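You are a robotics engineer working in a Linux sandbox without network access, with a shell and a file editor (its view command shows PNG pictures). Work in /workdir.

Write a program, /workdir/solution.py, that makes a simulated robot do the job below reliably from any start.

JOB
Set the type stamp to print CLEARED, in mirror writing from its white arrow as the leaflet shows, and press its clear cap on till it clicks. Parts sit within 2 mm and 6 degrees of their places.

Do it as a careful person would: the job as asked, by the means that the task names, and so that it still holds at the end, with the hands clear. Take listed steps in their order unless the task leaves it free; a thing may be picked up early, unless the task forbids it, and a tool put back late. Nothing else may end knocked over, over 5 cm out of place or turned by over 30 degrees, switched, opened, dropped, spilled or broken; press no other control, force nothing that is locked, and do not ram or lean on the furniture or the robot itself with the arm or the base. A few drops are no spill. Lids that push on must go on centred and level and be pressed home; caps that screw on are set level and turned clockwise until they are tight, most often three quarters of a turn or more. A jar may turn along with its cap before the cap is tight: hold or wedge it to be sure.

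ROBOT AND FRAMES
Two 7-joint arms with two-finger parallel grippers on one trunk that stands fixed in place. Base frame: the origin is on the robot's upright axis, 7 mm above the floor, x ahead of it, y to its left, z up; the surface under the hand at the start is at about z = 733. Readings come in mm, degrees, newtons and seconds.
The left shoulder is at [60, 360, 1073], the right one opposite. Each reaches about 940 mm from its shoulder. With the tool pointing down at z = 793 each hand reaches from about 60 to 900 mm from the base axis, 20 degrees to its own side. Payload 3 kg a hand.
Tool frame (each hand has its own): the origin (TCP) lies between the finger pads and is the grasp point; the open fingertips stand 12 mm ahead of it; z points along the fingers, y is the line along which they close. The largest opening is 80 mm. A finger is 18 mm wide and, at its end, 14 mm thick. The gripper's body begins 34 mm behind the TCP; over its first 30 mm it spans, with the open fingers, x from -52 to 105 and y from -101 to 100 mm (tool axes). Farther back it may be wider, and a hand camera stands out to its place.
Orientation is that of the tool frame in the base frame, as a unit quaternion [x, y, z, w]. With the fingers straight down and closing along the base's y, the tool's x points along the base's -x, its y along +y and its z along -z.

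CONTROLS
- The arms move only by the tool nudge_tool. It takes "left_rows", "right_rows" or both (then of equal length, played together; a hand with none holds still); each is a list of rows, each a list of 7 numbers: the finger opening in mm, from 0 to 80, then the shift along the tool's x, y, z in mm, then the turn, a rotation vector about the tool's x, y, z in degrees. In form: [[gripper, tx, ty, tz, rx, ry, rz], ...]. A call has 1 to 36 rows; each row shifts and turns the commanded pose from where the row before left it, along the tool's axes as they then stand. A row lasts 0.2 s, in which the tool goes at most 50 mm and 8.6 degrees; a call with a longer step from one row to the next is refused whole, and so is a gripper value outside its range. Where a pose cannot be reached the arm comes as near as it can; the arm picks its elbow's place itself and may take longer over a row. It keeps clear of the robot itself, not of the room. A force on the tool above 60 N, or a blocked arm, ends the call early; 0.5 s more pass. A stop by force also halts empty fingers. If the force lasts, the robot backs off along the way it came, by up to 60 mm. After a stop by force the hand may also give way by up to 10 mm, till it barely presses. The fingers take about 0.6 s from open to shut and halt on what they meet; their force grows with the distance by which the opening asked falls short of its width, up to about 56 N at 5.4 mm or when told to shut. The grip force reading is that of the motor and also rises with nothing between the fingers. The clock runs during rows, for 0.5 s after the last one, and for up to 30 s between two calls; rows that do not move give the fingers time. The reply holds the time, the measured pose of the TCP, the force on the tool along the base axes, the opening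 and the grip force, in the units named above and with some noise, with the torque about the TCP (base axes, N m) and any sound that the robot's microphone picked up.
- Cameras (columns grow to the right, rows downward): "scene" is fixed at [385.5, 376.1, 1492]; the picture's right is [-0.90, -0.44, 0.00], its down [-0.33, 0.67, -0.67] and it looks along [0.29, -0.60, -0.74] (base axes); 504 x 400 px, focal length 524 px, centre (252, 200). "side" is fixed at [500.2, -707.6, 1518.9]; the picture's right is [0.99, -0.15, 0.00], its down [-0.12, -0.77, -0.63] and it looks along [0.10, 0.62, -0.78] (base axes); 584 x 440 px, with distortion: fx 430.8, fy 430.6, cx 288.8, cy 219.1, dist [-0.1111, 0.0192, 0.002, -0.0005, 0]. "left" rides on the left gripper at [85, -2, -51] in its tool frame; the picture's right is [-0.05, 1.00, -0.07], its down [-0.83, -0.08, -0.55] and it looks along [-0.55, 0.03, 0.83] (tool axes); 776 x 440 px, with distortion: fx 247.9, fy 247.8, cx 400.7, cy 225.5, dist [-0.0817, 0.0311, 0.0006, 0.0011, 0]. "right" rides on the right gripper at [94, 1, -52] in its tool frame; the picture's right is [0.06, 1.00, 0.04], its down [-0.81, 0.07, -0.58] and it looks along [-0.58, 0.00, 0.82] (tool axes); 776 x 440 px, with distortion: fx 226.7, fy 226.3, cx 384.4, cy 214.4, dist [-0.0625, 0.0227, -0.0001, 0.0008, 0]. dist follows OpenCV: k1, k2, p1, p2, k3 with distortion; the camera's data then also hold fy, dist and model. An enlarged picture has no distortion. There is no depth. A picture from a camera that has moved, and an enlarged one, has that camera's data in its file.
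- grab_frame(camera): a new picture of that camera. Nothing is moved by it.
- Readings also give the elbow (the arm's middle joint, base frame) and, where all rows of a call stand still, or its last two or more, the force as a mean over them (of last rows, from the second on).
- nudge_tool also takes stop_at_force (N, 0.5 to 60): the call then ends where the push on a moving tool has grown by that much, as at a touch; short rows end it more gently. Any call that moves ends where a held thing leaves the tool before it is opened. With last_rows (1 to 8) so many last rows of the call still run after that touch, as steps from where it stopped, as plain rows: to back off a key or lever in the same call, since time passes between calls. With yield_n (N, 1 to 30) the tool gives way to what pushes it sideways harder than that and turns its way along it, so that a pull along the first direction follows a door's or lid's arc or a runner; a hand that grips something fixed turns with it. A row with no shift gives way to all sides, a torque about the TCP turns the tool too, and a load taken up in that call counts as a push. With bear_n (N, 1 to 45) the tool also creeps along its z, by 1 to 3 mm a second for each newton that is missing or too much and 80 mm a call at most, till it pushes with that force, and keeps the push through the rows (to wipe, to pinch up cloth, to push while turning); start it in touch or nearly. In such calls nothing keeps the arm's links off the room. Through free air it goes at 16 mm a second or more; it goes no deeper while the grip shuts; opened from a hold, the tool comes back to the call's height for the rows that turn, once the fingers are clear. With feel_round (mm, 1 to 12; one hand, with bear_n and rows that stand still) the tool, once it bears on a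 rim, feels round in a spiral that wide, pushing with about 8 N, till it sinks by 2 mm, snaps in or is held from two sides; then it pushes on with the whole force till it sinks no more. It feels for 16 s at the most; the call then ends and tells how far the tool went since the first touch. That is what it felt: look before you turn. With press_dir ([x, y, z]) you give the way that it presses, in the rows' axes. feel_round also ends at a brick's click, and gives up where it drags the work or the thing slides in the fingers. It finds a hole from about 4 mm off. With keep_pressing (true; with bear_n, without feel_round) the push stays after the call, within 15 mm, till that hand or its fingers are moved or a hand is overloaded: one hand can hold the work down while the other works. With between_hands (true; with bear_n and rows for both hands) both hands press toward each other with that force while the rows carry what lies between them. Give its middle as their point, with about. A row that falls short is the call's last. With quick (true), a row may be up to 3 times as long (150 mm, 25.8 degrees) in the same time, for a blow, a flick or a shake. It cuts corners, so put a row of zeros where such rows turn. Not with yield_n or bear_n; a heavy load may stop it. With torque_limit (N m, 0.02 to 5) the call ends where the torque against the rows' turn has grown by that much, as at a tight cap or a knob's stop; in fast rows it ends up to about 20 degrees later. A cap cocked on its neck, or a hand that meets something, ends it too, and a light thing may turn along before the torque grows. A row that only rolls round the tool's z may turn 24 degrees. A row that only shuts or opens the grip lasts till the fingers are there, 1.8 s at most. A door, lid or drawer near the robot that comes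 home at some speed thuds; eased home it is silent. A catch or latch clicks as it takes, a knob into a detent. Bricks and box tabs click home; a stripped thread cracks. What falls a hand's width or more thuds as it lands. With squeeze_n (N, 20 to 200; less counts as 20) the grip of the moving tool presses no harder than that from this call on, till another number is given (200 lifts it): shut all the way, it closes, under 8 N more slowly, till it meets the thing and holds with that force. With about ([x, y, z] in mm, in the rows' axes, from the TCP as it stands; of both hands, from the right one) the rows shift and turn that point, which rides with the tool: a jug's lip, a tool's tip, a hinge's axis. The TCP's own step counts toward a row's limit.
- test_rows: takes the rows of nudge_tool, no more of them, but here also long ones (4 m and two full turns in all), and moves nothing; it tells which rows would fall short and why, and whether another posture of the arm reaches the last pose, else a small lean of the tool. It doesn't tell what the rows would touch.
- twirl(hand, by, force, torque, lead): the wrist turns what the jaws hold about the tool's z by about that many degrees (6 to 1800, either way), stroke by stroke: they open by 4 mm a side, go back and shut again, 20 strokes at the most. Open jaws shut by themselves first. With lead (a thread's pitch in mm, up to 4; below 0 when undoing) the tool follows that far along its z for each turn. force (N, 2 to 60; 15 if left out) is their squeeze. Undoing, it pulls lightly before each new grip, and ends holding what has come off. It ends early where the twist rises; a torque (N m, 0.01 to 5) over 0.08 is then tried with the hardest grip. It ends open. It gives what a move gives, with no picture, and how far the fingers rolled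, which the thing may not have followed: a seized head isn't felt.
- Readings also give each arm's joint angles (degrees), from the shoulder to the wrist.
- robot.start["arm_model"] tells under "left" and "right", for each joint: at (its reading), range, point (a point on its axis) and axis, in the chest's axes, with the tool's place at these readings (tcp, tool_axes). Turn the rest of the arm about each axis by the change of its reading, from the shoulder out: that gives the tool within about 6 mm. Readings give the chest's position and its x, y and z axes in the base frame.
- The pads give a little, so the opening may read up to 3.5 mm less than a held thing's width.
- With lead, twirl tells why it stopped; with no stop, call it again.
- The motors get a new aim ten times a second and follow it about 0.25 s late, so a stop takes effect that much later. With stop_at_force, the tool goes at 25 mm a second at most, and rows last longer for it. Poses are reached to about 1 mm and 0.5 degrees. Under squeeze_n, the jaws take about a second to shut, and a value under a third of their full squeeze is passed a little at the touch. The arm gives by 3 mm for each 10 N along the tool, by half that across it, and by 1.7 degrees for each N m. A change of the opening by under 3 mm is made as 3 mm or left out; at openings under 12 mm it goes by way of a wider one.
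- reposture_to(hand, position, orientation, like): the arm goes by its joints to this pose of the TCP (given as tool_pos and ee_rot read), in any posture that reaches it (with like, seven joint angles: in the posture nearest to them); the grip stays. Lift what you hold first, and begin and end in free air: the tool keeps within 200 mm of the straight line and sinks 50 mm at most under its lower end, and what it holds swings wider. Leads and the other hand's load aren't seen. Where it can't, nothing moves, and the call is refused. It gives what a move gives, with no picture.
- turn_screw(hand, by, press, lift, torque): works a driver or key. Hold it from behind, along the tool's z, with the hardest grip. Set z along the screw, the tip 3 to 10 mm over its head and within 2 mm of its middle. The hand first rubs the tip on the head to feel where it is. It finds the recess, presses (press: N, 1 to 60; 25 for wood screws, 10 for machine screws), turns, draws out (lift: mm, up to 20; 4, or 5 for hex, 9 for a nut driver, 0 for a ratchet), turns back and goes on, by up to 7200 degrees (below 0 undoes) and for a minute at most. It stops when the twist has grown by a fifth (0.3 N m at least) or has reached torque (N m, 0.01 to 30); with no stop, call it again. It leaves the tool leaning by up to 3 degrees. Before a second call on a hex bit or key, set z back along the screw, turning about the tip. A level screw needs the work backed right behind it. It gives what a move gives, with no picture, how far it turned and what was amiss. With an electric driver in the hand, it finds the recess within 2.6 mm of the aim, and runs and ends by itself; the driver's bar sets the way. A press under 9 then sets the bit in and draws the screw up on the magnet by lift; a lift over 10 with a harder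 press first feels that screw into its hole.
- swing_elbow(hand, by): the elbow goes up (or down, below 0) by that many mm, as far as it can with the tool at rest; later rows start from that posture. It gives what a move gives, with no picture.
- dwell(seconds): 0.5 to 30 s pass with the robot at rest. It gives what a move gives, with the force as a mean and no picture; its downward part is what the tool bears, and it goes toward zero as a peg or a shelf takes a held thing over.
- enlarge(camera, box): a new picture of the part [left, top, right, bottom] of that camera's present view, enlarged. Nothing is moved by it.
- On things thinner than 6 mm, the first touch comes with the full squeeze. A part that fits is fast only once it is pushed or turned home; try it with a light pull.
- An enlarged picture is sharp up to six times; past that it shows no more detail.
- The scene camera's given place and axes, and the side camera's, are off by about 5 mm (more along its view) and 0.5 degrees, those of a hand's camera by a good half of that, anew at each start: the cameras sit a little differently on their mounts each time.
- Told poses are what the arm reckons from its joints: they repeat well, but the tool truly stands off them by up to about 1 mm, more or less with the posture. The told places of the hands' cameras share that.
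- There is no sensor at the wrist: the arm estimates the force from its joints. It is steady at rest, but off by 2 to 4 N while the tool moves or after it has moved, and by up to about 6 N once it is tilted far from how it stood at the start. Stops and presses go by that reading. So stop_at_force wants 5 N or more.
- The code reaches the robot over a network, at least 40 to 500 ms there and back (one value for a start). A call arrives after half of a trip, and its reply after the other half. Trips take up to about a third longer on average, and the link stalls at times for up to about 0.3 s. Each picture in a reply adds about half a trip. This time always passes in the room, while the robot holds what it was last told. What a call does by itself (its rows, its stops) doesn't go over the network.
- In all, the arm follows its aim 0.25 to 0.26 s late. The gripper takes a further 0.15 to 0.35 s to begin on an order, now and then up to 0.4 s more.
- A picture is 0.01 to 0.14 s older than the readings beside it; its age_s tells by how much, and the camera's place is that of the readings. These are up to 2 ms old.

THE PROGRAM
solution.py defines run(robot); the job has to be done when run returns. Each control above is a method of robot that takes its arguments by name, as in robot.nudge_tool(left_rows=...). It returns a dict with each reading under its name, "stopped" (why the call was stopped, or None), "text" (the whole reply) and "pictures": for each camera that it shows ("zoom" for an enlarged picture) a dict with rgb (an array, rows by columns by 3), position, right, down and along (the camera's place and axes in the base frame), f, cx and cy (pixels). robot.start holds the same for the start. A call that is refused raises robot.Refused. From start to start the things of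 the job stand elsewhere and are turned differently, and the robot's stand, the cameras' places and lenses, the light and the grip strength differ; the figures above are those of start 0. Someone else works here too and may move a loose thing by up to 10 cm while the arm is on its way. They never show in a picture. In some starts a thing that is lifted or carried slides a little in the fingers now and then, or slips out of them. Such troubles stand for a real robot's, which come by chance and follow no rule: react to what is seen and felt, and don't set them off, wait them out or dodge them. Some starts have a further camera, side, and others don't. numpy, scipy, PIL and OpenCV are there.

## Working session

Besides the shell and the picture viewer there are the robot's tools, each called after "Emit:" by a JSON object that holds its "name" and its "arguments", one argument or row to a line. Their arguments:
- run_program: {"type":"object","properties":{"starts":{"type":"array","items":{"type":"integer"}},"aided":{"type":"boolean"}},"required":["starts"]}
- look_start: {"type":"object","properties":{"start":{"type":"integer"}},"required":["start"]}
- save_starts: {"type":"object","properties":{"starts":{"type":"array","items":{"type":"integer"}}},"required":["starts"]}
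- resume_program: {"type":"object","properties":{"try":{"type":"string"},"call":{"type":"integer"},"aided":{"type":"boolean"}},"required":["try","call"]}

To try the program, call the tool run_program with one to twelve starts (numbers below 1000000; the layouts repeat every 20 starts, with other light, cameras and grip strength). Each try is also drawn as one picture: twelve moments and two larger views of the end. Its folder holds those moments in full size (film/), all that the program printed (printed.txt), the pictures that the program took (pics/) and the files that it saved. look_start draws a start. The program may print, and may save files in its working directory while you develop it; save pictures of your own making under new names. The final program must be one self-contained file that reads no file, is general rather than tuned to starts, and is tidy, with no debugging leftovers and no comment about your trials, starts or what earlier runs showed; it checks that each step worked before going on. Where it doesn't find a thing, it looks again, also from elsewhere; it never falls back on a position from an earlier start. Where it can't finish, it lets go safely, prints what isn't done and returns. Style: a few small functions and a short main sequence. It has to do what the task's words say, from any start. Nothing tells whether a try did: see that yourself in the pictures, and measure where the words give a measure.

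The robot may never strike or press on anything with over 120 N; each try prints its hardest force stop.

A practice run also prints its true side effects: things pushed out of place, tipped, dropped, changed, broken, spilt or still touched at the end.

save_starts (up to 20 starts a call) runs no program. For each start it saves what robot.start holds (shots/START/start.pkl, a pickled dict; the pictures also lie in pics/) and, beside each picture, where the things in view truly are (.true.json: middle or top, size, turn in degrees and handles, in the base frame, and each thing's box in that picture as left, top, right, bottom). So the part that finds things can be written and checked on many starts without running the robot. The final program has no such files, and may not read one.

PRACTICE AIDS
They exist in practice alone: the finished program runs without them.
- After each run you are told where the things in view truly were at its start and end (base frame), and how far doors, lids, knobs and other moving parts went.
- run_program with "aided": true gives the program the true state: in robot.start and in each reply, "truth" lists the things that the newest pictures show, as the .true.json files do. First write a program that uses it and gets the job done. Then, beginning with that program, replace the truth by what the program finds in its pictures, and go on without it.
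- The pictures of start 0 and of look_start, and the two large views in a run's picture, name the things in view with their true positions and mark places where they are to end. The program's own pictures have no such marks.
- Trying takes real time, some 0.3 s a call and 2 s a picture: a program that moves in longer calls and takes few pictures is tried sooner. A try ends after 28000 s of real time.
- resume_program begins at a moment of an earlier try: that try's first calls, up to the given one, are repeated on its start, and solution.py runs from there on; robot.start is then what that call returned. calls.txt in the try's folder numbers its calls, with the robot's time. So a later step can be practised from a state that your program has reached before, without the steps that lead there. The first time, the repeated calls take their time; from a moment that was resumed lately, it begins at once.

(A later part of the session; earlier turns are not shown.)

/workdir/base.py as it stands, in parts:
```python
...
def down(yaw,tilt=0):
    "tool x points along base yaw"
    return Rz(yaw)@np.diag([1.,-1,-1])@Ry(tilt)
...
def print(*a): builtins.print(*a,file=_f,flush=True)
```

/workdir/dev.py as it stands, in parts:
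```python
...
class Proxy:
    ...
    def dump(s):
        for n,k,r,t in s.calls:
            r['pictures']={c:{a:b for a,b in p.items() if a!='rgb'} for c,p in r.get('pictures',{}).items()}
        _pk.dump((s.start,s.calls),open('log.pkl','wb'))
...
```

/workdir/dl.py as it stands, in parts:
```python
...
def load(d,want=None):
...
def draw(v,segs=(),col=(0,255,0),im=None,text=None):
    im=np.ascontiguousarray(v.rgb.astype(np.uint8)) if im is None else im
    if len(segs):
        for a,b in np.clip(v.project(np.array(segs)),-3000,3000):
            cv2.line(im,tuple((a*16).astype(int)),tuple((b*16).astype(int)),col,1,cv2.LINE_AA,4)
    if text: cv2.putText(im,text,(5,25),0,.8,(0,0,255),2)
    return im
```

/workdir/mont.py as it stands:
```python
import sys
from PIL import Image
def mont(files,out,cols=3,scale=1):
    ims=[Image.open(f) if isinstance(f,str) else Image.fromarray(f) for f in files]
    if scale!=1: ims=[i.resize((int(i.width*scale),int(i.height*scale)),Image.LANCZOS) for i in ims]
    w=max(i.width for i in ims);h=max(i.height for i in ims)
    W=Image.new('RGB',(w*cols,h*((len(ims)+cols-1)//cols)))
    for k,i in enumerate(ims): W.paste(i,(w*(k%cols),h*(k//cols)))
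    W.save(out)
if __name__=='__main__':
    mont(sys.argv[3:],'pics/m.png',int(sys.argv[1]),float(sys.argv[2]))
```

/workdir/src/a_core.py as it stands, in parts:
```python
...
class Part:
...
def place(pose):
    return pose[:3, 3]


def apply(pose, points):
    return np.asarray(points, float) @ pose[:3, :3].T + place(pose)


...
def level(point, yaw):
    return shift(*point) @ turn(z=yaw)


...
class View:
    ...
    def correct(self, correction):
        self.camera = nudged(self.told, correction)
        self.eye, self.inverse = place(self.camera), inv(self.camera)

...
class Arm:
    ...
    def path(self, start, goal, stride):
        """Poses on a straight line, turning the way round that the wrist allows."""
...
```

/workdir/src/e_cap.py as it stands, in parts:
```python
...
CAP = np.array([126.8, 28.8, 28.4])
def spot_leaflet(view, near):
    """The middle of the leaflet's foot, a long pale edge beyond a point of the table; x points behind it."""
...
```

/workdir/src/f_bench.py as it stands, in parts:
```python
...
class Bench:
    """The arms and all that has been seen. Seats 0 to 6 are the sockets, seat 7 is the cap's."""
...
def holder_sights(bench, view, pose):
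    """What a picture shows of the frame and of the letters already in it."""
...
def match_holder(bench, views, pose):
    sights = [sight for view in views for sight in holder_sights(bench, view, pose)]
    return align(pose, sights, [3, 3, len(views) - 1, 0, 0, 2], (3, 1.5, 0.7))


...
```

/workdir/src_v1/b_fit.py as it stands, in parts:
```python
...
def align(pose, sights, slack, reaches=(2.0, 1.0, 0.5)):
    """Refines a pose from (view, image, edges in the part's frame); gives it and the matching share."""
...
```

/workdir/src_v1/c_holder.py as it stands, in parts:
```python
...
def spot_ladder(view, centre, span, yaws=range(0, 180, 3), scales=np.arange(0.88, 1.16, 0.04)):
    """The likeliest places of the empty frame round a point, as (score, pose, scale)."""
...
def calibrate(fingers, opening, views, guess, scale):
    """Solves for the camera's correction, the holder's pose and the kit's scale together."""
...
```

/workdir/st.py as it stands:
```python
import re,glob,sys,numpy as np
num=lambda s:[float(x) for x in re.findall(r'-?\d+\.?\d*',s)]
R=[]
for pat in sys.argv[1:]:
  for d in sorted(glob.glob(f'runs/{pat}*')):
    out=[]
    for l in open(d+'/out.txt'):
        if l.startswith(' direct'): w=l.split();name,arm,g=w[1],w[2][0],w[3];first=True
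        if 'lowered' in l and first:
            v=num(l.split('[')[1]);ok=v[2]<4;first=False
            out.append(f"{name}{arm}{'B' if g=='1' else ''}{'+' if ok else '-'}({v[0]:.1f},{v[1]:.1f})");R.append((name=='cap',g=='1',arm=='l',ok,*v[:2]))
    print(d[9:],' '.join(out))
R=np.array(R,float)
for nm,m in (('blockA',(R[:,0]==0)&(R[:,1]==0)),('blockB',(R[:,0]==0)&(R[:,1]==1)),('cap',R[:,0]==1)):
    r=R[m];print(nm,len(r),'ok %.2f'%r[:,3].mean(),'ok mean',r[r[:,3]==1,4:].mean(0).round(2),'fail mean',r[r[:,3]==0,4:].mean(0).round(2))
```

View /workdir/pics/m.png

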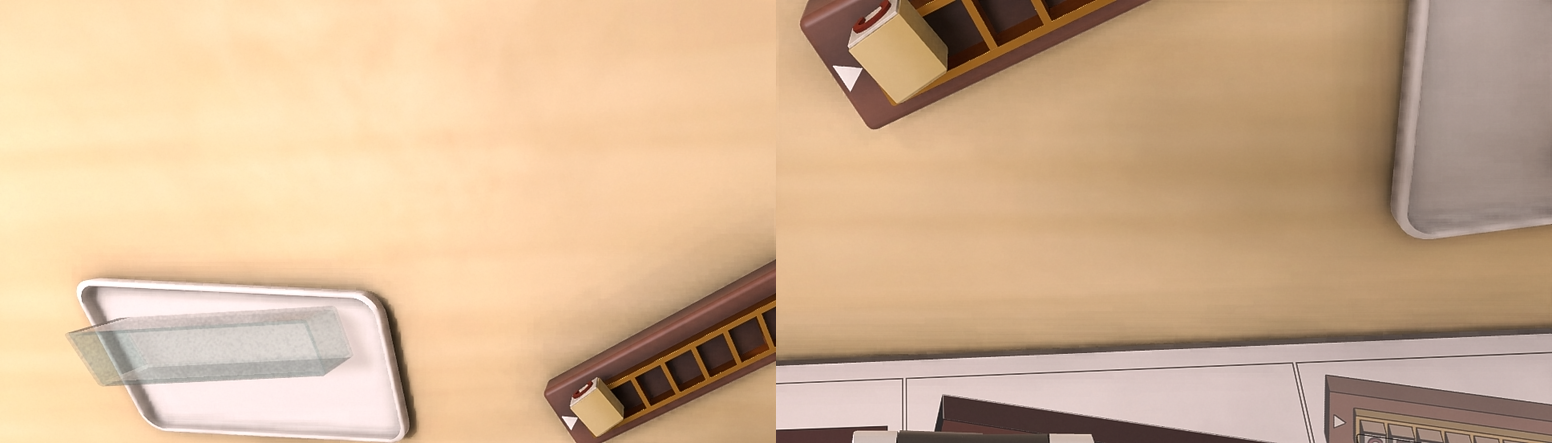

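Emit:
{"name": "run_program", "arguments": {
  "starts": [45,52,54,55,58,59,61,63],
  "aided": true
}}

```text
start 45: the program ran to its end; ended at 468 s after 290 calls; force stops 0; side effects: none; picture: runs/017_start45/film.png
truly, at the start (base frame, mm): stamp holder middle [681.0, -110.0, 748.0], turned 165.0 degrees; letter c block middle [638.0, 122.0, 749.0], turned 146.0 degrees; letter l block middle [757.0, 127.0, 749.0], turned -131.0 degrees; letter e block middle [677.0, 136.0, 749.0], turned 80.0 degrees; letter a block middle [698.0, 47.0, 749.0], turned -161.0 degrees; letter r block middle [633.0, 90.0, 749.0], turned 74.0 degrees; letter e block middle [739.0, 32.0, 749.0], turned -16.0 degrees; letter d block middle [691.0, 88.0, 749.0], turned 28.0 degrees; stamp cap middle [700.0, -319.0, 751.0], turned -130.0 degrees; letter p block middle [714.0, 148.0, 749.0], turned -102.0 degrees; type tray middle [703.0, 104.0, 738.0], turned -105.0 degrees; letter b block middle [747.0, 92.0, 749.0], turned -108.0 degrees; cap tray middle [685.0, -323.0, 738.0], turned -127.0 degrees
truly, at the end (base frame, mm): stamp holder middle [685.0, -110.0, 748.0], turned 165.0 degrees; letter c block middle [635.0, -96.0, 765.0], turned 165.0 degrees; letter l block middle [652.0, -100.0, 765.0], turned 165.0 degrees; letter e block middle [668.0, -105.0, 765.0], turned 165.0 degrees; letter a block middle [685.0, -109.0, 765.0], turned 165.0 degrees; letter r block middle [701.0, -114.0, 765.0], turned 165.0 degrees; letter e block middle [718.0, -118.0, 765.0], turned 165.0 degrees; letter d block middle [735.0, -123.0, 765.0], turned 164.0 degrees; stamp cap middle [685.0, -110.0, 768.0], turned -15.0 degrees; cap tray middle [685.0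, -323.0, 738.0], turned -127.0 degrees
relay C; fE; fE

start 52: the program ran to its end; ended at 527 s after 296 calls; force stops 0; side effects: none; picture: runs/017_start52/film.png
truly, at the start (base frame, mm): stamp holder middle [660.0, 70.0, 761.0], turned -57.0 degrees; letter c block middle [568.0, 245.0, 763.0], turned 60.0 degrees; letter l block middle [659.0, 242.0, 763.0], turned -10.0 degrees; letter e block middle [649.0, 302.0, 763.0], turned -13.0 degrees; letter a block middle [628.0, 244.0, 763.0], turned 69.0 degrees; letter r block middle [705.0, 323.0, 763.0], turned 152.0 degrees; letter e block middle [590.0, 299.0, 763.0], turned -146.0 degrees; letter d block middle [594.0, 350.0, 763.0], turned 41.0 degrees; stamp cap middle [742.0, -140.0, 765.0], turned -60.0 degrees; cap tray middle [730.0, -151.0, 753.0], turned -74.0 degrees; letter p block middle [648.0, 343.0, 763.0], turned -102.0 degrees; type tray middle [637.0, 298.0, 753.0], turned -105.0 degrees; letter b block middle [681.0, 287.0, 763.0], turned -108.0 degrees
truly, at the end (base frame, mm): stamp holder middle [663.0, 71.0, 761.0], turned -58.0 degrees; letter c block middle [689.0, 29.0, 778.0], turned -58.0 degrees; letter l block middle [680.0, 43.0, 778.0], turned -58.0 degrees; letter e block middle [671.0, 57.0, 778.0], turned -58.0 degrees; letter a block middle [663.0, 71.0, 778.0], turned -58.0 degrees; letter r block middle [654.0, 85.0, 778.0], turned -58.0 degrees; letter e block middle [645.0, 98.0, 778.0], turned -58.0 degrees; letter d block middle [636.0, 112.0, 778.0], turned -58.0 degrees; stamp cap middle [663.0, 71.0, 780.0], turned -57.0 degrees; letter p block middle [648.0, 343.0, 763.0], turned -102.0 degrees; type tray middle [637.0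, 298.0, 753.0], turned -105.0 degrees; letter b block middle [681.0, 287.0, 763.0], turned -108.0 degrees
fL; fA; relay R; fD

start 54: the program ran to its end; ended at 566 s after 281 calls; force stops 0; side effects: none; picture: runs/017_start54/film.png
truly, at the start (base frame, mm): stamp holder middle [615.0, -99.0, 749.0], turned 156.0 degrees; letter c block middle [666.0, 168.0, 751.0], turned 151.0 degrees; letter l block middle [571.0, 171.0, 751.0], turned 2.0 degrees; letter e block middle [601.0, 101.0, 751.0], turned 107.0 degrees; letter a block middle [654.0, 52.0, 751.0], turned 67.0 degrees; letter r block middle [625.0, 66.0, 751.0], turned 130.0 degrees; letter e block middle [577.0, 57.0, 751.0], turned 44.0 degrees; letter d block middle [588.0, 129.0, 751.0], turned -99.0 degrees; stamp cap middle [655.0, -331.0, 753.0], turned -106.0 degrees; letter p block middle [627.0, 161.0, 751.0], turned -92.0 degrees; type tray middle [623.0, 116.0, 741.0], turned -95.0 degrees; cap tray middle [674.0, -329.0, 741.0], turned -103.0 degrees; letter b block middle [667.0, 112.0, 751.0], turned -98.0 degrees
truly, at the end (base frame, mm): stamp holder middle [618.0, -100.0, 749.0], turned 157.0 degrees; letter c block middle [571.0, -80.0, 767.0], turned 157.0 degrees; letter l block middle [587.0, -87.0, 767.0], turned 157.0 degrees; letter e block middle [650.0, -114.0, 767.0], turned 157.0 degrees; letter a block middle [618.0, -100.0, 767.0], turned 157.0 degrees; letter r block middle [634.0, -107.0, 767.0], turned 157.0 degrees; letter e block middle [603.0, -93.0, 767.0], turned 157.0 degrees; letter d block middle [665.0, -121.0, 767.0], turned 157.0 degrees; stamp cap middle [618.0, -100.0, 769.0], turned -23.0 degrees; cap tray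 middle [674.0, -329.0, 741.0], turned -103.0 degrees
fC; fE; relay A; fD

start 55: the program ran to its end; ended at 568 s after 339 calls; force stops 0; side effects: none; picture: runs/017_start55/film.png
truly, at the start (base frame, mm): stamp holder middle [604.0, -51.0, 747.0], turned -103.0 degrees; letter c block middle [634.0, 139.0, 749.0], turned 48.0 degrees; letter l block middle [586.0, 127.0, 749.0], turned -94.0 degrees; letter e block middle [550.0, 164.0, 749.0], turned 80.0 degrees; letter a block middle [670.0, 197.0, 749.0], turned -105.0 degrees; letter r block middle [677.0, 120.0, 749.0], turned 8.0 degrees; letter e block middle [574.0, 85.0, 749.0], turned -116.0 degrees; letter d block middle [641.0, 94.0, 749.0], turned -36.0 degrees; stamp cap middle [615.0, -280.0, 751.0], turned -56.0 degrees; cap tray middle [615.0, -280.0, 738.0], turned -76.0 degrees; letter p block middle [610.0, 188.0, 749.0], turned -71.0 degrees; letter b block middle [668.0, 155.0, 749.0], turned -77.0 degrees; type tray middle [623.0, 142.0, 738.0], turned -74.0 degrees; type stamp leaflet middle [851.0, -102.0, 865.0], turned -88.0 degrees
truly, at the end (base frame, mm): stamp holder middle [610.0, -53.0, 747.0], turned -104.0 degrees; letter c block middle [596.0, -105.0, 766.0], turned -105.0 degrees; letter l block middle [601.0, -88.0, 766.0], turned -104.0 degrees; letter e block middle [606.0, -70.0, 766.0], turned -105.0 degrees; letter a block middle [610.0, -53.0, 766.0], turned -104.0 degrees; letter r block middle [615.0, -36.0, 766.0], turned -104.0 degrees; letter e block middle [619.0, -19.0, 766.0], turned -104.0 degrees; letter d block middle [624.0, -1.0, 766.0], turned -105.0 degrees; stamp cap middle [610.0, -53.0, 768.0], turned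 -104.0 degrees; cap tray middle [615.0, -280.0, 738.0], turned -76.0 degrees; letter p block middle [610.0, 188.0, 749.0], turned -71.0 degrees
fL; fE; fA; fR; fE; putting the cap on: it does not go into its seat @280

start 58: the program ran to its end; ended at 489 s after 330 calls; force stops 0; side effects: none; picture: runs/017_start58/film.png
truly, at the start (base frame, mm): stamp holder middle [646.0, 60.0, 755.0], turned -128.0 degrees; letter c block middle [662.0, 290.0, 756.0], turned -18.0 degrees; letter l block middle [604.0, 184.0, 756.0], turned 179.0 degrees; letter e block middle [541.0, 277.0, 756.0], turned 37.0 degrees; letter a block middle [659.0, 178.0, 756.0], turned -104.0 degrees; letter r block middle [563.0, 233.0, 756.0], turned -107.0 degrees; letter e block middle [569.0, 159.0, 756.0], turned 107.0 degrees; letter d block middle [631.0, 210.0, 756.0], turned 85.0 degrees; stamp cap middle [688.0, -183.0, 759.0], turned -79.0 degrees; letter p block middle [604.0, 272.0, 756.0], turned -74.0 degrees; letter b block middle [660.0, 237.0, 756.0], turned -80.0 degrees; type tray middle [615.0, 227.0, 745.0], turned -77.0 degrees; cap tray middle [705.0, -165.0, 745.0], turned -83.0 degrees; type stamp leaflet middle [870.0, 162.0, 872.0], turned -74.0 degrees
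truly, at the end (base frame, mm): stamp holder middle [654.0, 62.0, 755.0], turned -127.0 degrees; letter c block middle [621.0, 18.0, 774.0], turned -127.0 degrees; letter l block middle [632.0, 33.0, 774.0], turned -127.0 degrees; letter e block middle [643.0, 47.0, 774.0], turned -127.0 degrees; letter a block middle [654.0, 62.0, 774.0], turned -127.0 degrees; letter r block middle [665.0, 77.0, 774.0], turned -127.0 degrees; letter e block middle [676.0, 91.0, 774.0], turned -127.0 degrees; letter d block middle [687.0, 106.0, 774.0], turned -127.0 degrees; stamp cap middle [654.0, 62.0, 776.0], turned 53.0 degrees; letter p block middle [604.0, 272.0, 756.0], turned -74.0 degrees; type tray middle [615.0, 227.0, 745.0], turned -77.0 degrees; letter b block middle [660.0, 237.0, 756.0], turned -80.0 degrees
fC; fA; fR; fE; fD; putting the cap on: it is no longer where it was seen @243; fcap; rim cap; fcap; rim cap; fcap; rim cap; fcap

start 59: the program ran to its end; ended at 495 s after 307 calls; force stops 0; side effects: none; picture: runs/017_start59/film.png
truly, at the start (base frame, mm): stamp holder middle [677.0, -40.0, 745.0], turned -62.0 degrees; letter c block middle [629.0, 160.0, 746.0], turned -10.0 degrees; letter l block middle [630.0, 104.0, 746.0], turned 18.0 degrees; letter e block middle [608.0, 220.0, 746.0], turned -6.0 degrees; letter a block middle [683.0, 124.0, 746.0], turned 167.0 degrees; letter r block middle [745.0, 141.0, 746.0], turned 111.0 degrees; letter e block middle [688.0, 176.0, 746.0], turned -104.0 degrees; letter d block middle [732.0, 213.0, 746.0], turned -140.0 degrees; stamp cap middle [666.0, -290.0, 748.0], turned 93.0 degrees; letter p block middle [668.0, 208.0, 746.0], turned -77.0 degrees; letter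 b block middle [727.0, 167.0, 746.0], turned -83.0 degrees; type tray middle [677.0, 158.0, 735.0], turned -80.0 degrees; cap tray middle [682.0, -284.0, 735.0], turned -93.0 degrees
truly, at the end (base frame, mm): stamp holder middle [683.0, -38.0, 745.0], turned -60.0 degrees; letter c block middle [708.0, -82.0, 762.0], turned -60.0 degrees; letter l block middle [699.0, -68.0, 762.0], turned -60.0 degrees; letter e block middle [666.0, -9.0, 762.0], turned -60.0 degrees; letter a block middle [683.0, -39.0, 762.0], turned -60.0 degrees; letter r block middle [674.0, -24.0, 762.0], turned -60.0 degrees; letter e block middle [691.0, -53.0, 762.0], turned -61.0 degrees; letter d block middle [657.0, 6.0, 762.0], turned -60.0 degrees; stamp cap middle [683.0, -38.0, 765.0], turned -60.0 degrees; cap tray middle [682.0, -284.0, 735.0], turned -93.0 degrees
fL; relay R; fE; fcap

start 61: the program ran to its end; ended at 439 s after 315 calls; force stops 0; side effects: none; picture: runs/017_start61/film.png
truly, at the start (base frame, mm): stamp holder middle [612.0, -21.0, 755.0], turned 53.0 degrees; letter c block middle [657.0, 158.0, 756.0], turned 143.0 degrees; letter l block middle [615.0, 184.0, 756.0], turned -43.0 degrees; letter e block middle [557.0, 198.0, 756.0], turned 99.0 degrees; letter a block middle [604.0, 149.0, 756.0], turned 143.0 degrees; letter r block middle [564.0, 127.0, 756.0], turned 38.0 degrees; letter e block middle [640.0, 246.0, 756.0], turned 99.0 degrees; letter d block middle [525.0, 223.0, 756.0], turned -39.0 degrees; stamp cap middle [616.0, -181.0, 758.0], turned 87.0 degrees; cap tray middle [609.0, -191.0, 746.0], turned -83.0 degrees; letter p block middle [599.0, 242.0, 756.0], turned -82.0 degrees; letter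 b block middle [654.0, 196.0, 756.0], turned -88.0 degrees; type tray middle [603.0, 192.0, 746.0], turned -85.0 degrees; type stamp leaflet middle [868.0, -70.0, 873.0], turned -99.0 degrees
truly, at the end (base frame, mm): stamp holder middle [614.0, -20.0, 755.0], turned 54.0 degrees; letter c block middle [643.0, 20.0, 772.0], turned 54.0 degrees; letter l block middle [634.0, 7.0, 772.0], turned 54.0 degrees; letter e block middle [624.0, -7.0, 772.0], turned 54.0 degrees; letter a block middle [614.0, -20.0, 772.0], turned 54.0 degrees; letter r block middle [604.0, -33.0, 772.0], turned 54.0 degrees; letter e block middle [595.0, -46.0, 772.0], turned 54.0 degrees; letter d block middle [585.0, -60.0, 772.0], turned 54.0 degrees; stamp cap middle [614.0, -20.0, 774.0], turned 54.0 degrees; letter p block middle [599.0, 242.0, 756.0], turned -82.0 degrees; type tray middle [603.0, 192.0, 746.0], turned -85.0 degrees; cap tray middle [609.0, -191.0, 746.0], turned -83.0 degrees; letter b block middle [654.0, 196.0, 756.0], turned -88.0 degrees
fL; fA; fcap

start 63: the program ran to its end; ended at 574 s after 367 calls; force stops 0; side effects: none; picture: runs/017_start63/film.png
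truly, at the start (base frame, mm): stamp holder middle [690.0, -55.0, 760.0], turned 157.0 degrees; letter c block middle [718.0, 180.0, 762.0], turned -176.0 degrees; letter l block middle [743.0, 119.0, 762.0], turned 69.0 degrees; letter e block middle [736.0, 221.0, 762.0], turned -34.0 degrees; letter a block middle [781.0, 81.0, 762.0], turned -45.0 degrees; letter r block middle [739.0, 152.0, 762.0], turned 105.0 degrees; letter e block middle [806.0, 190.0, 762.0], turned -35.0 degrees; letter d block middle [701.0, 131.0, 762.0], turned 38.0 degrees; stamp cap middle [634.0, -317.0, 764.0], turned 83.0 degrees; cap tray middle [645.0, -309.0, 751.0], turned -88.0 degrees; letter p block middle [764.0, 197.0, 762.0], turned -111.0 degrees; type tray middle [745.0, 155.0, 752.0], turned -114.0 degrees; type stamp leaflet middle [941.0, 30.0, 879.0], turned -103.0 degrees
truly, at the end (base frame, mm): stamp holder middle [690.0, -55.0, 760.0], turned 157.0 degrees; letter c block middle [645.0, -36.0, 777.0], turned 157.0 degrees; letter l block middle [660.0, -42.0, 777.0], turned 157.0 degrees; letter e block middle [675.0, -48.0, 777.0], turned 157.0 degrees; letter a block middle [690.0, -55.0, 777.0], turned 157.0 degrees; letter r block middle [705.0, -61.0, 777.0], turned 157.0 degrees; letter e block middle [720.0, -68.0, 777.0], turned 157.0 degrees; letter d block middle [735.0, -74.0, 777.0], turned 157.0 degrees; stamp cap middle [690.0, -55.0, 779.0], turned 157.0 degrees; cap tray middle [645.0, -309.0, 751.0], turned -88.0 degrees
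relay C; fC; fL; fE; fA; relay E; setting E: it is no longer where it was seen @216; fcap; rim cap; fcap; rim cap; fcap
```

```bash
cd /workdir; python3 st.py 017; for r in 55 58 63; do echo == $r; sed -n '/ cap /,$p' runs/017_start$r/out.txt | sed -E 's/ +/ /g; s/\[ /[/g; s/ \]/]/g' | cut -c1-130 | head -42; done
```

```text
start45 Cr+(-0.3,-0.2) Ll+(-0.4,-0.0) El-(-0.4,-0.3) Ar+(-0.1,-0.1) Rr+(-0.8,-0.2) Er-(-0.0,-0.4) Dr+(0.5,-0.2) capr+(-0.5,-0.3)
start52 Cl+(0.5,0.4) Ll-(0.1,0.1) El+(0.6,-0.3) Al-(0.3,0.5) Rl+(-0.3,0.5) El+(0.6,0.0) Dl-(0.8,0.5) capr+(0.4,-1.0)
start54 Cl-(-0.3,0.3) Ll+(-0.2,0.3) El-(-0.4,0.1) Ar+(-0.0,-0.2) Rr+(-0.1,-0.0) Er+(0.1,-0.3) DrB-(-0.5,-0.1) capr+(-0.7,-1.0)
start55 Cl+(0.4,-0.3) Ll-(0.3,0.2) El-(0.0,0.5) Al-(0.3,0.3) Rl-(-0.0,0.1) El-(-0.1,0.2) Dl+(-0.1,0.1) capr+(1.0,-0.2)
start58 Cl-(-0.1,0.5) Ll+(0.1,-0.0) El+(0.1,0.3) Al-(-0.2,0.2) Rl-(0.5,0.3) ElB-(-0.1,0.4) Dl-(0.6,0.7) capr-(-0.3,-0.3)
start59 Cl+(0.3,0.7) Lr-(-0.2,0.8) El+(0.3,0.1) Al+(0.6,0.3) Rr+(0.1,0.7) El-(1.0,0.6) Dl+(0.4,-0.1) capr-(0.5,0.4)
start61 Cl+(-0.1,-0.8) Ll-(-0.7,-0.6) Er+(0.1,-0.2) Ar-(0.5,-0.7) Rr+(0.5,0.5) ElB+(0.5,-0.3) Dl+(0.2,-0.6) capr-(0.5,-0.6)
start63 Cl-(0.4,-0.5) Ll-(0.2,-0.6) El-(-0.2,0.1) Al-(-0.6,0.2) RlB+(-0.3,-0.5) Er+(-0.3,-0.3) Dl+(0.8,0.5) capr-(-0.1,-0.5)
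blockA 52 ok 0.54 ok mean [0.13 0.01] fail mean [0.08 0.14]
blockB 4 ok 0.50 ok mean [ 0.12 -0.38] fail mean [-0.28  0.14]
cap 8 ok 0.50 ok mean [ 0.06 -0.62] fail mean [ 0.14 -0.24]
== 55
 cap 0.53 0.96 [615.19 -280.09 766.25] [-0.02 -0.59 124.32]
 search cap [613.31 -242.64 735.34] cap
 direct cap right -1 lean 0 call 244
 measure 0.80 0.89 [0.16 0.9 0.66] [-2.98 -0.22 0.15] true [0. -0.7 -1.] 180 t0
 measure 0.82 0.82 [-0.02 -0.48 -0.64] [-0.4 0.3 -0.19] true [0. -0.3 -0.3] 180 t0
 grip 1 0.78 [-2. -0.58 -0.14] [-0.02 -0.24 -0.07] true [-2.5 -0. -0.5] 180 t0
 holder 0.46 [-0.53 1.56 0.] -0.68
 refind 0.58 [607.4 -51.98 762.03] -103.85516960599652
 holder 0.47 [0.2 0.78 0.] -0.49
 refind 0.57 [607.79 -52.24 762.06] -103.67665239211668
 holder 0.49 [0.07 0.11 0.] -0.21
 refind 0.61 [607.28 -51.98 762.1] -104.07820686860669
 holder 0.43 [0.34 0.88 0.] 0.10
 refind 0.54 [607.36 -51.94 762.13] -104.15251336934568
 refind 0.53 [607.7 -52.81 762.13] -103.82103193031398
 refind 0.49 [607.28 -51.33 762.13] -103.8221221382842
 refind 0.60 [607.32 -51.86 762.13] -104.04033908051746
 holder 0.44 [0.49 0.69 0.] 0.24
 refind 0.61 [607.56 -52.14 762.16] -103.93201935349491
SETBACK putting the cap on: it does not go into its seat call 280
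 clutter [0.1 0.07 0.1 0.06 0.02 0.1 0.07 0.1 0.06 0.02]
 grip 0 0.86 [2.28 0.1 -0.71] [-0.01 -0.92 0.33] true [-0.7 1.1 0.3] -180 t3
 direct cap right -1 lean 0 call 289
 measure 0.87 0.91 [0.57 -2.17 5.04] [0.81 -0.03 -0.3] true [-3.7 4.5 -4.6] -180 t0
 measure 0.73 0.58 [-1.06 3.94 -5.58] [0.24 -0.08 0.14] true [-2.6 0.6 0.9] -180 t0
 grip 1 0.61 [0.51 -0.4 -0.15] [-0.03 -2.65 -0.63] true [-2.1 0.6 0.9] 180 t0
 holder 0.49 [-0.04 0.02 0.] 0.11
 refind 0.56 [607.78 -52. 762.2] -103.7617599715523
 holder 0.49 [0.32 0.13 0.] -0.08
 refind 0.61 [607.45 -51.97 762.23] -103.73954142205335
 holder 0.48 [0.24 0.4 0.] -0.24
 refind 0.63 [607.33 -51.84 762.27] -103.76997826837311
 holder 0.54 [0.5 0.7 0.] -0.26
 grip 0 0.71 [1.3 0.59 0.12] [-0.03 0.31 0.2] true [-1.1 -0. 1.5] 179 t3
 holder 0.61 [-1.47 -1.24 0.] 0.42
 holder2 [1.7 -0.12 1.48] -0.11
 lined [1.47 -0.3 15.31]
 lowered -1.3 [1.02 -0.19 3.71] [0.03 -0.02 0.09] [-1.1, 0.3, 1.2] call 322
 holder 0.27 [0.23 0.21 0.] -0.23
 refind 0.74 [610.04 -53.37 763.78] -104.84032126369914
 seated cap 0.74 [0.28 0.2 0.5] true [0.1 1.1 0.7] -179 t0
 press 15 [0.33 -1.06 -12.51] [-2.4, -3.1, 15.3] False
== 58
 cap 0.88 0.93 [687.93 -183.24 773.04] [-0.75 0.29 100.49]
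 search cap [703.97 -121.4 743.74] cap
 direct cap right -1 lean 0 call 238
 measure 0.87 0.87 [-0.47 -0.33 -0.74] [-4.01 -0.42 0.15] true [0.7 0.1 1.7] -180 t0
 measure 0.65 0.68 [0.05 0.41 0.68] [0.28 -0.16 0.05] true [0.6 -0.3 1.] -180 t0
SETBACK putting the cap on: it is no longer where it was seen call 243
 cap 0.80 0.97 [688.24 -183.36 772.69] [-0.59 -0.15 100.61]
 search cap [687.93 -183.24 743.74] cap
 direct cap right -1 lean 0 call 250
 measure 0.87 0.89 [0.04 0.73 1.2] [-2.77 -0.2 0.12] true [0.3 -0.6 0.1] -180 t0
 measure 0.82 0.81 [-1.56 -0.41 -0.53] [-0.19 0.05 -0.03] true [1.9 -0.2 0.6] -180 t0
 grip 1 0.76 [-0.5 -0.04 -0.17] [0. 0.31 0.07] true [1.2 -1. 0.4] -180 t0
 holder 0.82 [0.01 1.02 0.] -0.09
 grip 0 0.92 [0.14 -0.4 -1.17] [0. -1.62 0.74] true [1. 0.6 0.6] -180 t4
 holder 0.78 [-1.02 -1.1 0.] 0.10
 holder2 [1.28 0.07 -0.97] -0.02
 lined [0.31 0.13 16.2]
 lowered 0 [-0.26 -0.29 12.4] [-0.11 -0.08 -0.03] [-0.3, -2.6, 1.7] call 268
 felt [-1.05 -0.12 11.41]
 holder 0.80 [-0.07 0.01 0.] 0.21
 grip 0 0.89 [0.08 -0.13 0.23] [-0. -0.13 -0.43] true [0.7 0.4 2.4] -180 t3
 holder 0.62 [0.62 -0.16 0.] -0.14
 holder2 [-0.53 0.08 0.03] 0.09
 lined [0.15 -0.21 11.44]
 lowered 0 [-0.04 -0.46 11.04] [-0.35 -0.46 -0.16] [-0.4, -0.7, 0.2] call 283
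 felt [-0.62 0.11 10.65]
 holder 0.76 [-0.22 0.09 0.] 0.09
 grip 0 0.86 [-0.35 0.28 0.38] [-0.02 -0.64 -0.24] true [0.3 1.1 2.2] -180 t3
 holder 0.61 [0.48 -0.21 0.] -0.19
 holder2 [-0.44 0.09 -0.] 0.15
 lined [1.29 0.5 11.64]
 lowered 1.3 [1.02 0.72 11.24] [-0.58 -0.33 0.04] [-0.8, -1.7, 1.2] call 298
 felt [0.62 0.55 11.15]
 holder 0.83 [0.07 0.17 0.] 0.02
 grip 0 0.89 [-0.02 -0.02 0.13] [-0.02 -0.17 -0.04] true [-0.3 0.5 3.] -180 t3
 holder 0.59 [0.54 -0.15 0.] -0.16
 holder2 [-0.54 0.08 0.09] 0.10
 lined [-1.23 -0.3 14.7]
 lowered -1.3 [-1.63 -0.18 11.32] [0. -0.4 -0.41] [0.5, -0.8, 0.2] call 309
 felt [-1.71 -0.02 2.81]
 holder 0.84 [-1.98 1.25 0.] -0.09
 seated cap 0.87 [-0.08 0.18 0.69] true [0.3 1. 1.6] -180 t0
== 63
 cap 0.82 0.98 [634.29 -317.36 776.26] [-0.09 -0.13 82.98]
 search cap [647.6 -240.51 749.33] cap
 direct cap right -1 lean 0 call 297
 measure 0.94 0.96 [-0.35 0.32 0.67] [-4.09 -0.5 0.3] true [0.7 -0.1 1.1] -0 t0
 measure 0.90 0.90 [-0.25 -0.44 -0.61] [-0.35 0.24 -0.2] true [0.9 0.4 1.7] -0 t0
 grip 1 0.82 [0.08 -0.52 -0.19] [-0.02 -0.31 0.22] true [1.1 0.1 1.4] 0 t0
 holder 0.91 [-0.45 -0.17 0.] -0.08
 grip 0 0.79 [0.85 -0.43 -1.07] [-0.03 -0.89 0.27] true [1.3 1.5 2.1] 0 t4
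 holder 0.58 [1.55 0.14 0.] 0.01
 holder2 [-1.48 0.14 0.57] 0.03
 lined [0.39 -0.38 11.28]
 lowered 0 [-0.14 -0.46 9.47] [-0.32 -0.09 -0.42] [1.7, -0.9, 1.7] call 324
 felt [-0.08 0.18 9.47]
 holder 0.96 [0.34 -0.31 0.] -0.13
 grip 0 0.78 [0.14 0.05 -0.31] [-0.03 -2.33 -0.43] true [1.4 1.3 0.3] 1 t3
 holder 0.75 [-0.13 -0. 0.] 0.20
 holder2 [0.06 0.03 0.18] -0.04
 lined [0.08 0.38 15.36]
 lowered 0 [-0.56 0.02 10.65] [-0.34 -0.32 0.11] [-0.7, 0.3, 2.2] call 334
 felt [-0.32 0.55 9.56]
 holder 0.90 [-0.25 0.41 0.] -0.19
 grip 0 0.86 [0.48 0.14 0.07] [0. -1.37 -0.45] true [0.9 0.8 0.6] 0 t2
 holder 0.90 [-0.1 -0.4 0.] 0.18
 holder2 [0.09 0.04 -0.16] -0.03
 lined [1.58 -0.04 12.52]
 lowered 1.3 [1.69 -0.1 10.61] [-0.03 -0.23 0.34] [-0.2, -1.1, 1.8] call 348
 felt [1.45 -0.74 2.72]
 holder 0.92 [1.9 0.36 0.] 0.09
 seated cap 0.98 [-0.07 0.02 1.82] true [0.8 0.1 1.] -0 t0
 EXTRA 361 {'heard': 'snap'}
 press 15 [1.27 -0.44 -12.91] [-2.5, -2.6, 14.8] True
 holder 0.89 [-0.31 -0.43 0.] -0.00
 seated cap 0.89 [-0.11 0.02 0.59] true [0.2 0.2 -0.] -0 t0
```

```bash
cd /workdir
cat > t14.py <<'E'
from dl import *
import sys
def log(*a): pass
class Fake: pass
def bench_of(run):
    V=load(run,lambda t,n:'take_bearings' in t);B=Bench.__new__(Bench);B.corr={};B.holder=None
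    for arm in ('right','left'):
        W=[v for v in V if v.arm==arm][-7:]
        if B.holder is None: _,B.holder,B.scale=spot_ladder(W[0],[660,0,768],560)[0]
        B.corr[arm],B.holder,B.scale=calibrate(W[1],W[1].opening,W[2:],B.holder,B.scale)
        W[0].correct(B.corr[arm]);B.leaflet=spot_leaflet(W[0],[*place(B.holder)[:2],B.table])
    B.load=None;B.filled=0;B.loose=[]
    return B
def cached(run):
    f=f'/workdir/runs/{run}/bench.pkl'
    if not os.path.exists(f): pickle.dump(bench_of(run).__dict__,open(f,'wb'))
    B=Bench.__new__(Bench);B.__dict__=pickle.load(open(f,'rb'));B.arm=Fake();return B
if __name__=='__main__':
    run='017_start55';B=cached(run);B.filled=7;B.load=Part('cap',np.eye(4),CAP)
    V=load(run,lambda t,n:'track_holder' in t and n>250);ims=[]
    for v in [V[0],V[-5],V[-4],V[-3]]:
        v.correct(B.corr[v.arm]);B.arm.opening=v.opening
        p=level([607.5,-52,762],-103.8)
        p,s=match_holder(B,[v],p);S=holder_sights(B,v,p)
        im=draw(v,np.concatenate([apply(p,e) for _,_,e in S]),text=f'{v.n} {s:.2f}');ims.append(im)
        print(v.n,s,[ (len(e),align(p,[(a,b,e)],[.01]*6,(0.7,))[1]) for a,b,e in S])
    mont(ims,'pics/m.png',2)
E
python3 t14.py
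```

```text
256 0.4824561403508772 [(17, np.float64(0.0)), (97, np.float64(0.5773195876288659))]
311 0.43859649122807015 [(17, np.float64(0.0)), (97, np.float64(0.4948453608247423))]
315 0.4824561403508772 [(17, np.float64(0.0)), (97, np.float64(0.5567010309278351))]
319 0.5643564356435643 [(20, np.float64(0.8)), (97, np.float64(0.5061728395061729))]
```

View /workdir/pics/m.png

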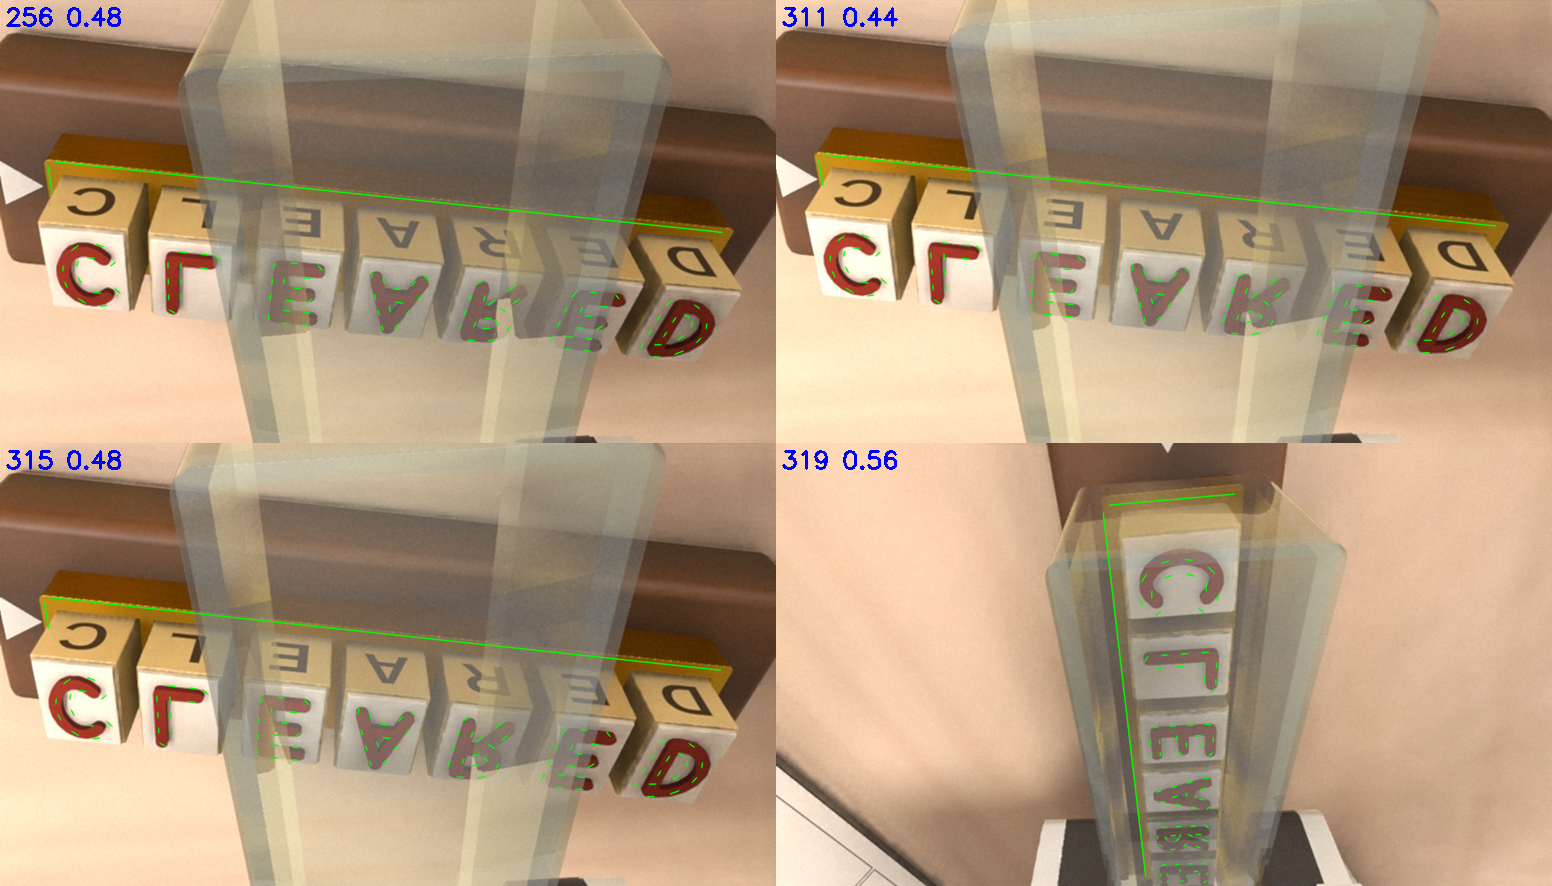

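```bash
cd /workdir && for d in runs/009* runs/011* runs/015_start2[68] runs/016* runs/017*; do echo -n "${d:5} "; grep -E "press (15|25|35|45)|seated cap" $d/out.txt | sed -E 's/ +/ /g; s/\[ /[/g; s/ \]/]/g' | awk '/press/{printf "%s%s ", $2, substr($NF,1,1)} /seated/{printf "(%s %s) ", $3, $6}'; echo; done; python3 - <<'E'
import pickle
s=pickle.load(open('/workdir/shots/0/start.pkl','rb'))
print(s['arm_model']['left']['range'],s['arm_model']['right']['range'])
E
```

```text
009_start0 (0.87 0.65]) 455 (0.87 0.91]) 
009_start1 (0.89 1.79]) 453 (0.91 0.43]) 
011_start16 (0.76 2.69]) 15T (0.74 1.91]) 
011_start17 (1.00 0.52]) 15T (1.00 -0.68]) 
011_start2 (0.89 1.94]) 15T (0.83 1.32]) 
011_start3 (1.00 1.84]) 15F 25F 35F 45T (1.00 0.29]) 
011_start4 (0.93 -0.77]) 15T (0.81 -0.4]) 
011_start9 (1.00 1.33]) 15T (0.93 -0.13]) 
015_start26 (0.76 2.03]) 15T (0.76 -0.24]) 
015_start28 (0.98 1.98]) 15T (0.91 1.69]) 
016_start25 
016_start30 (0.80 2.44]) 15F 25F 35T (0.98 0.25]) 
016_start31 (1.00 1.46]) 15T (1.00 0.11]) 
016_start32 (0.98 1.21]) 15T (1.00 0.29]) 
016_start35 (0.85 0.89]) 15F 25F 35T (0.94 -0.34]) 
016_start39 
017_start45 (0.93 0.86]) 15T (0.89 0.19]) 
017_start52 (0.94 1.67]) 15T (0.93 0.22]) 
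017_start54 (0.96 1.29]) 15F 25T (0.96 0.29]) 
017_start55 (0.74 0.5]) 15F 25T (1.00 -0.03]) 
017_start58 (0.87 0.69]) 15F 25T (0.96 0.03]) 
017_start59 (1.00 1.57]) 15F 25F 35T (1.00 0.24]) 
017_start61 (1.00 1.43]) 15F 25T (0.93 0.23]) 
017_start63 (0.98 1.82]) 15T (0.89 0.59]) 
[[-164.0, 164.0], [-99.0, 99.0], [-164.0, 164.0], [6.0, 174.0], [-164.0, 164.0], [-33.0, 179.0], [-209.0, 119.0]] [[-164.0, 164.0], [-99.0, 99.0], [-164.0, 164.0], [6.0, 174.0], [-164.0, 164.0], [-33.0, 179.0], [-209.0, 119.0]]
```

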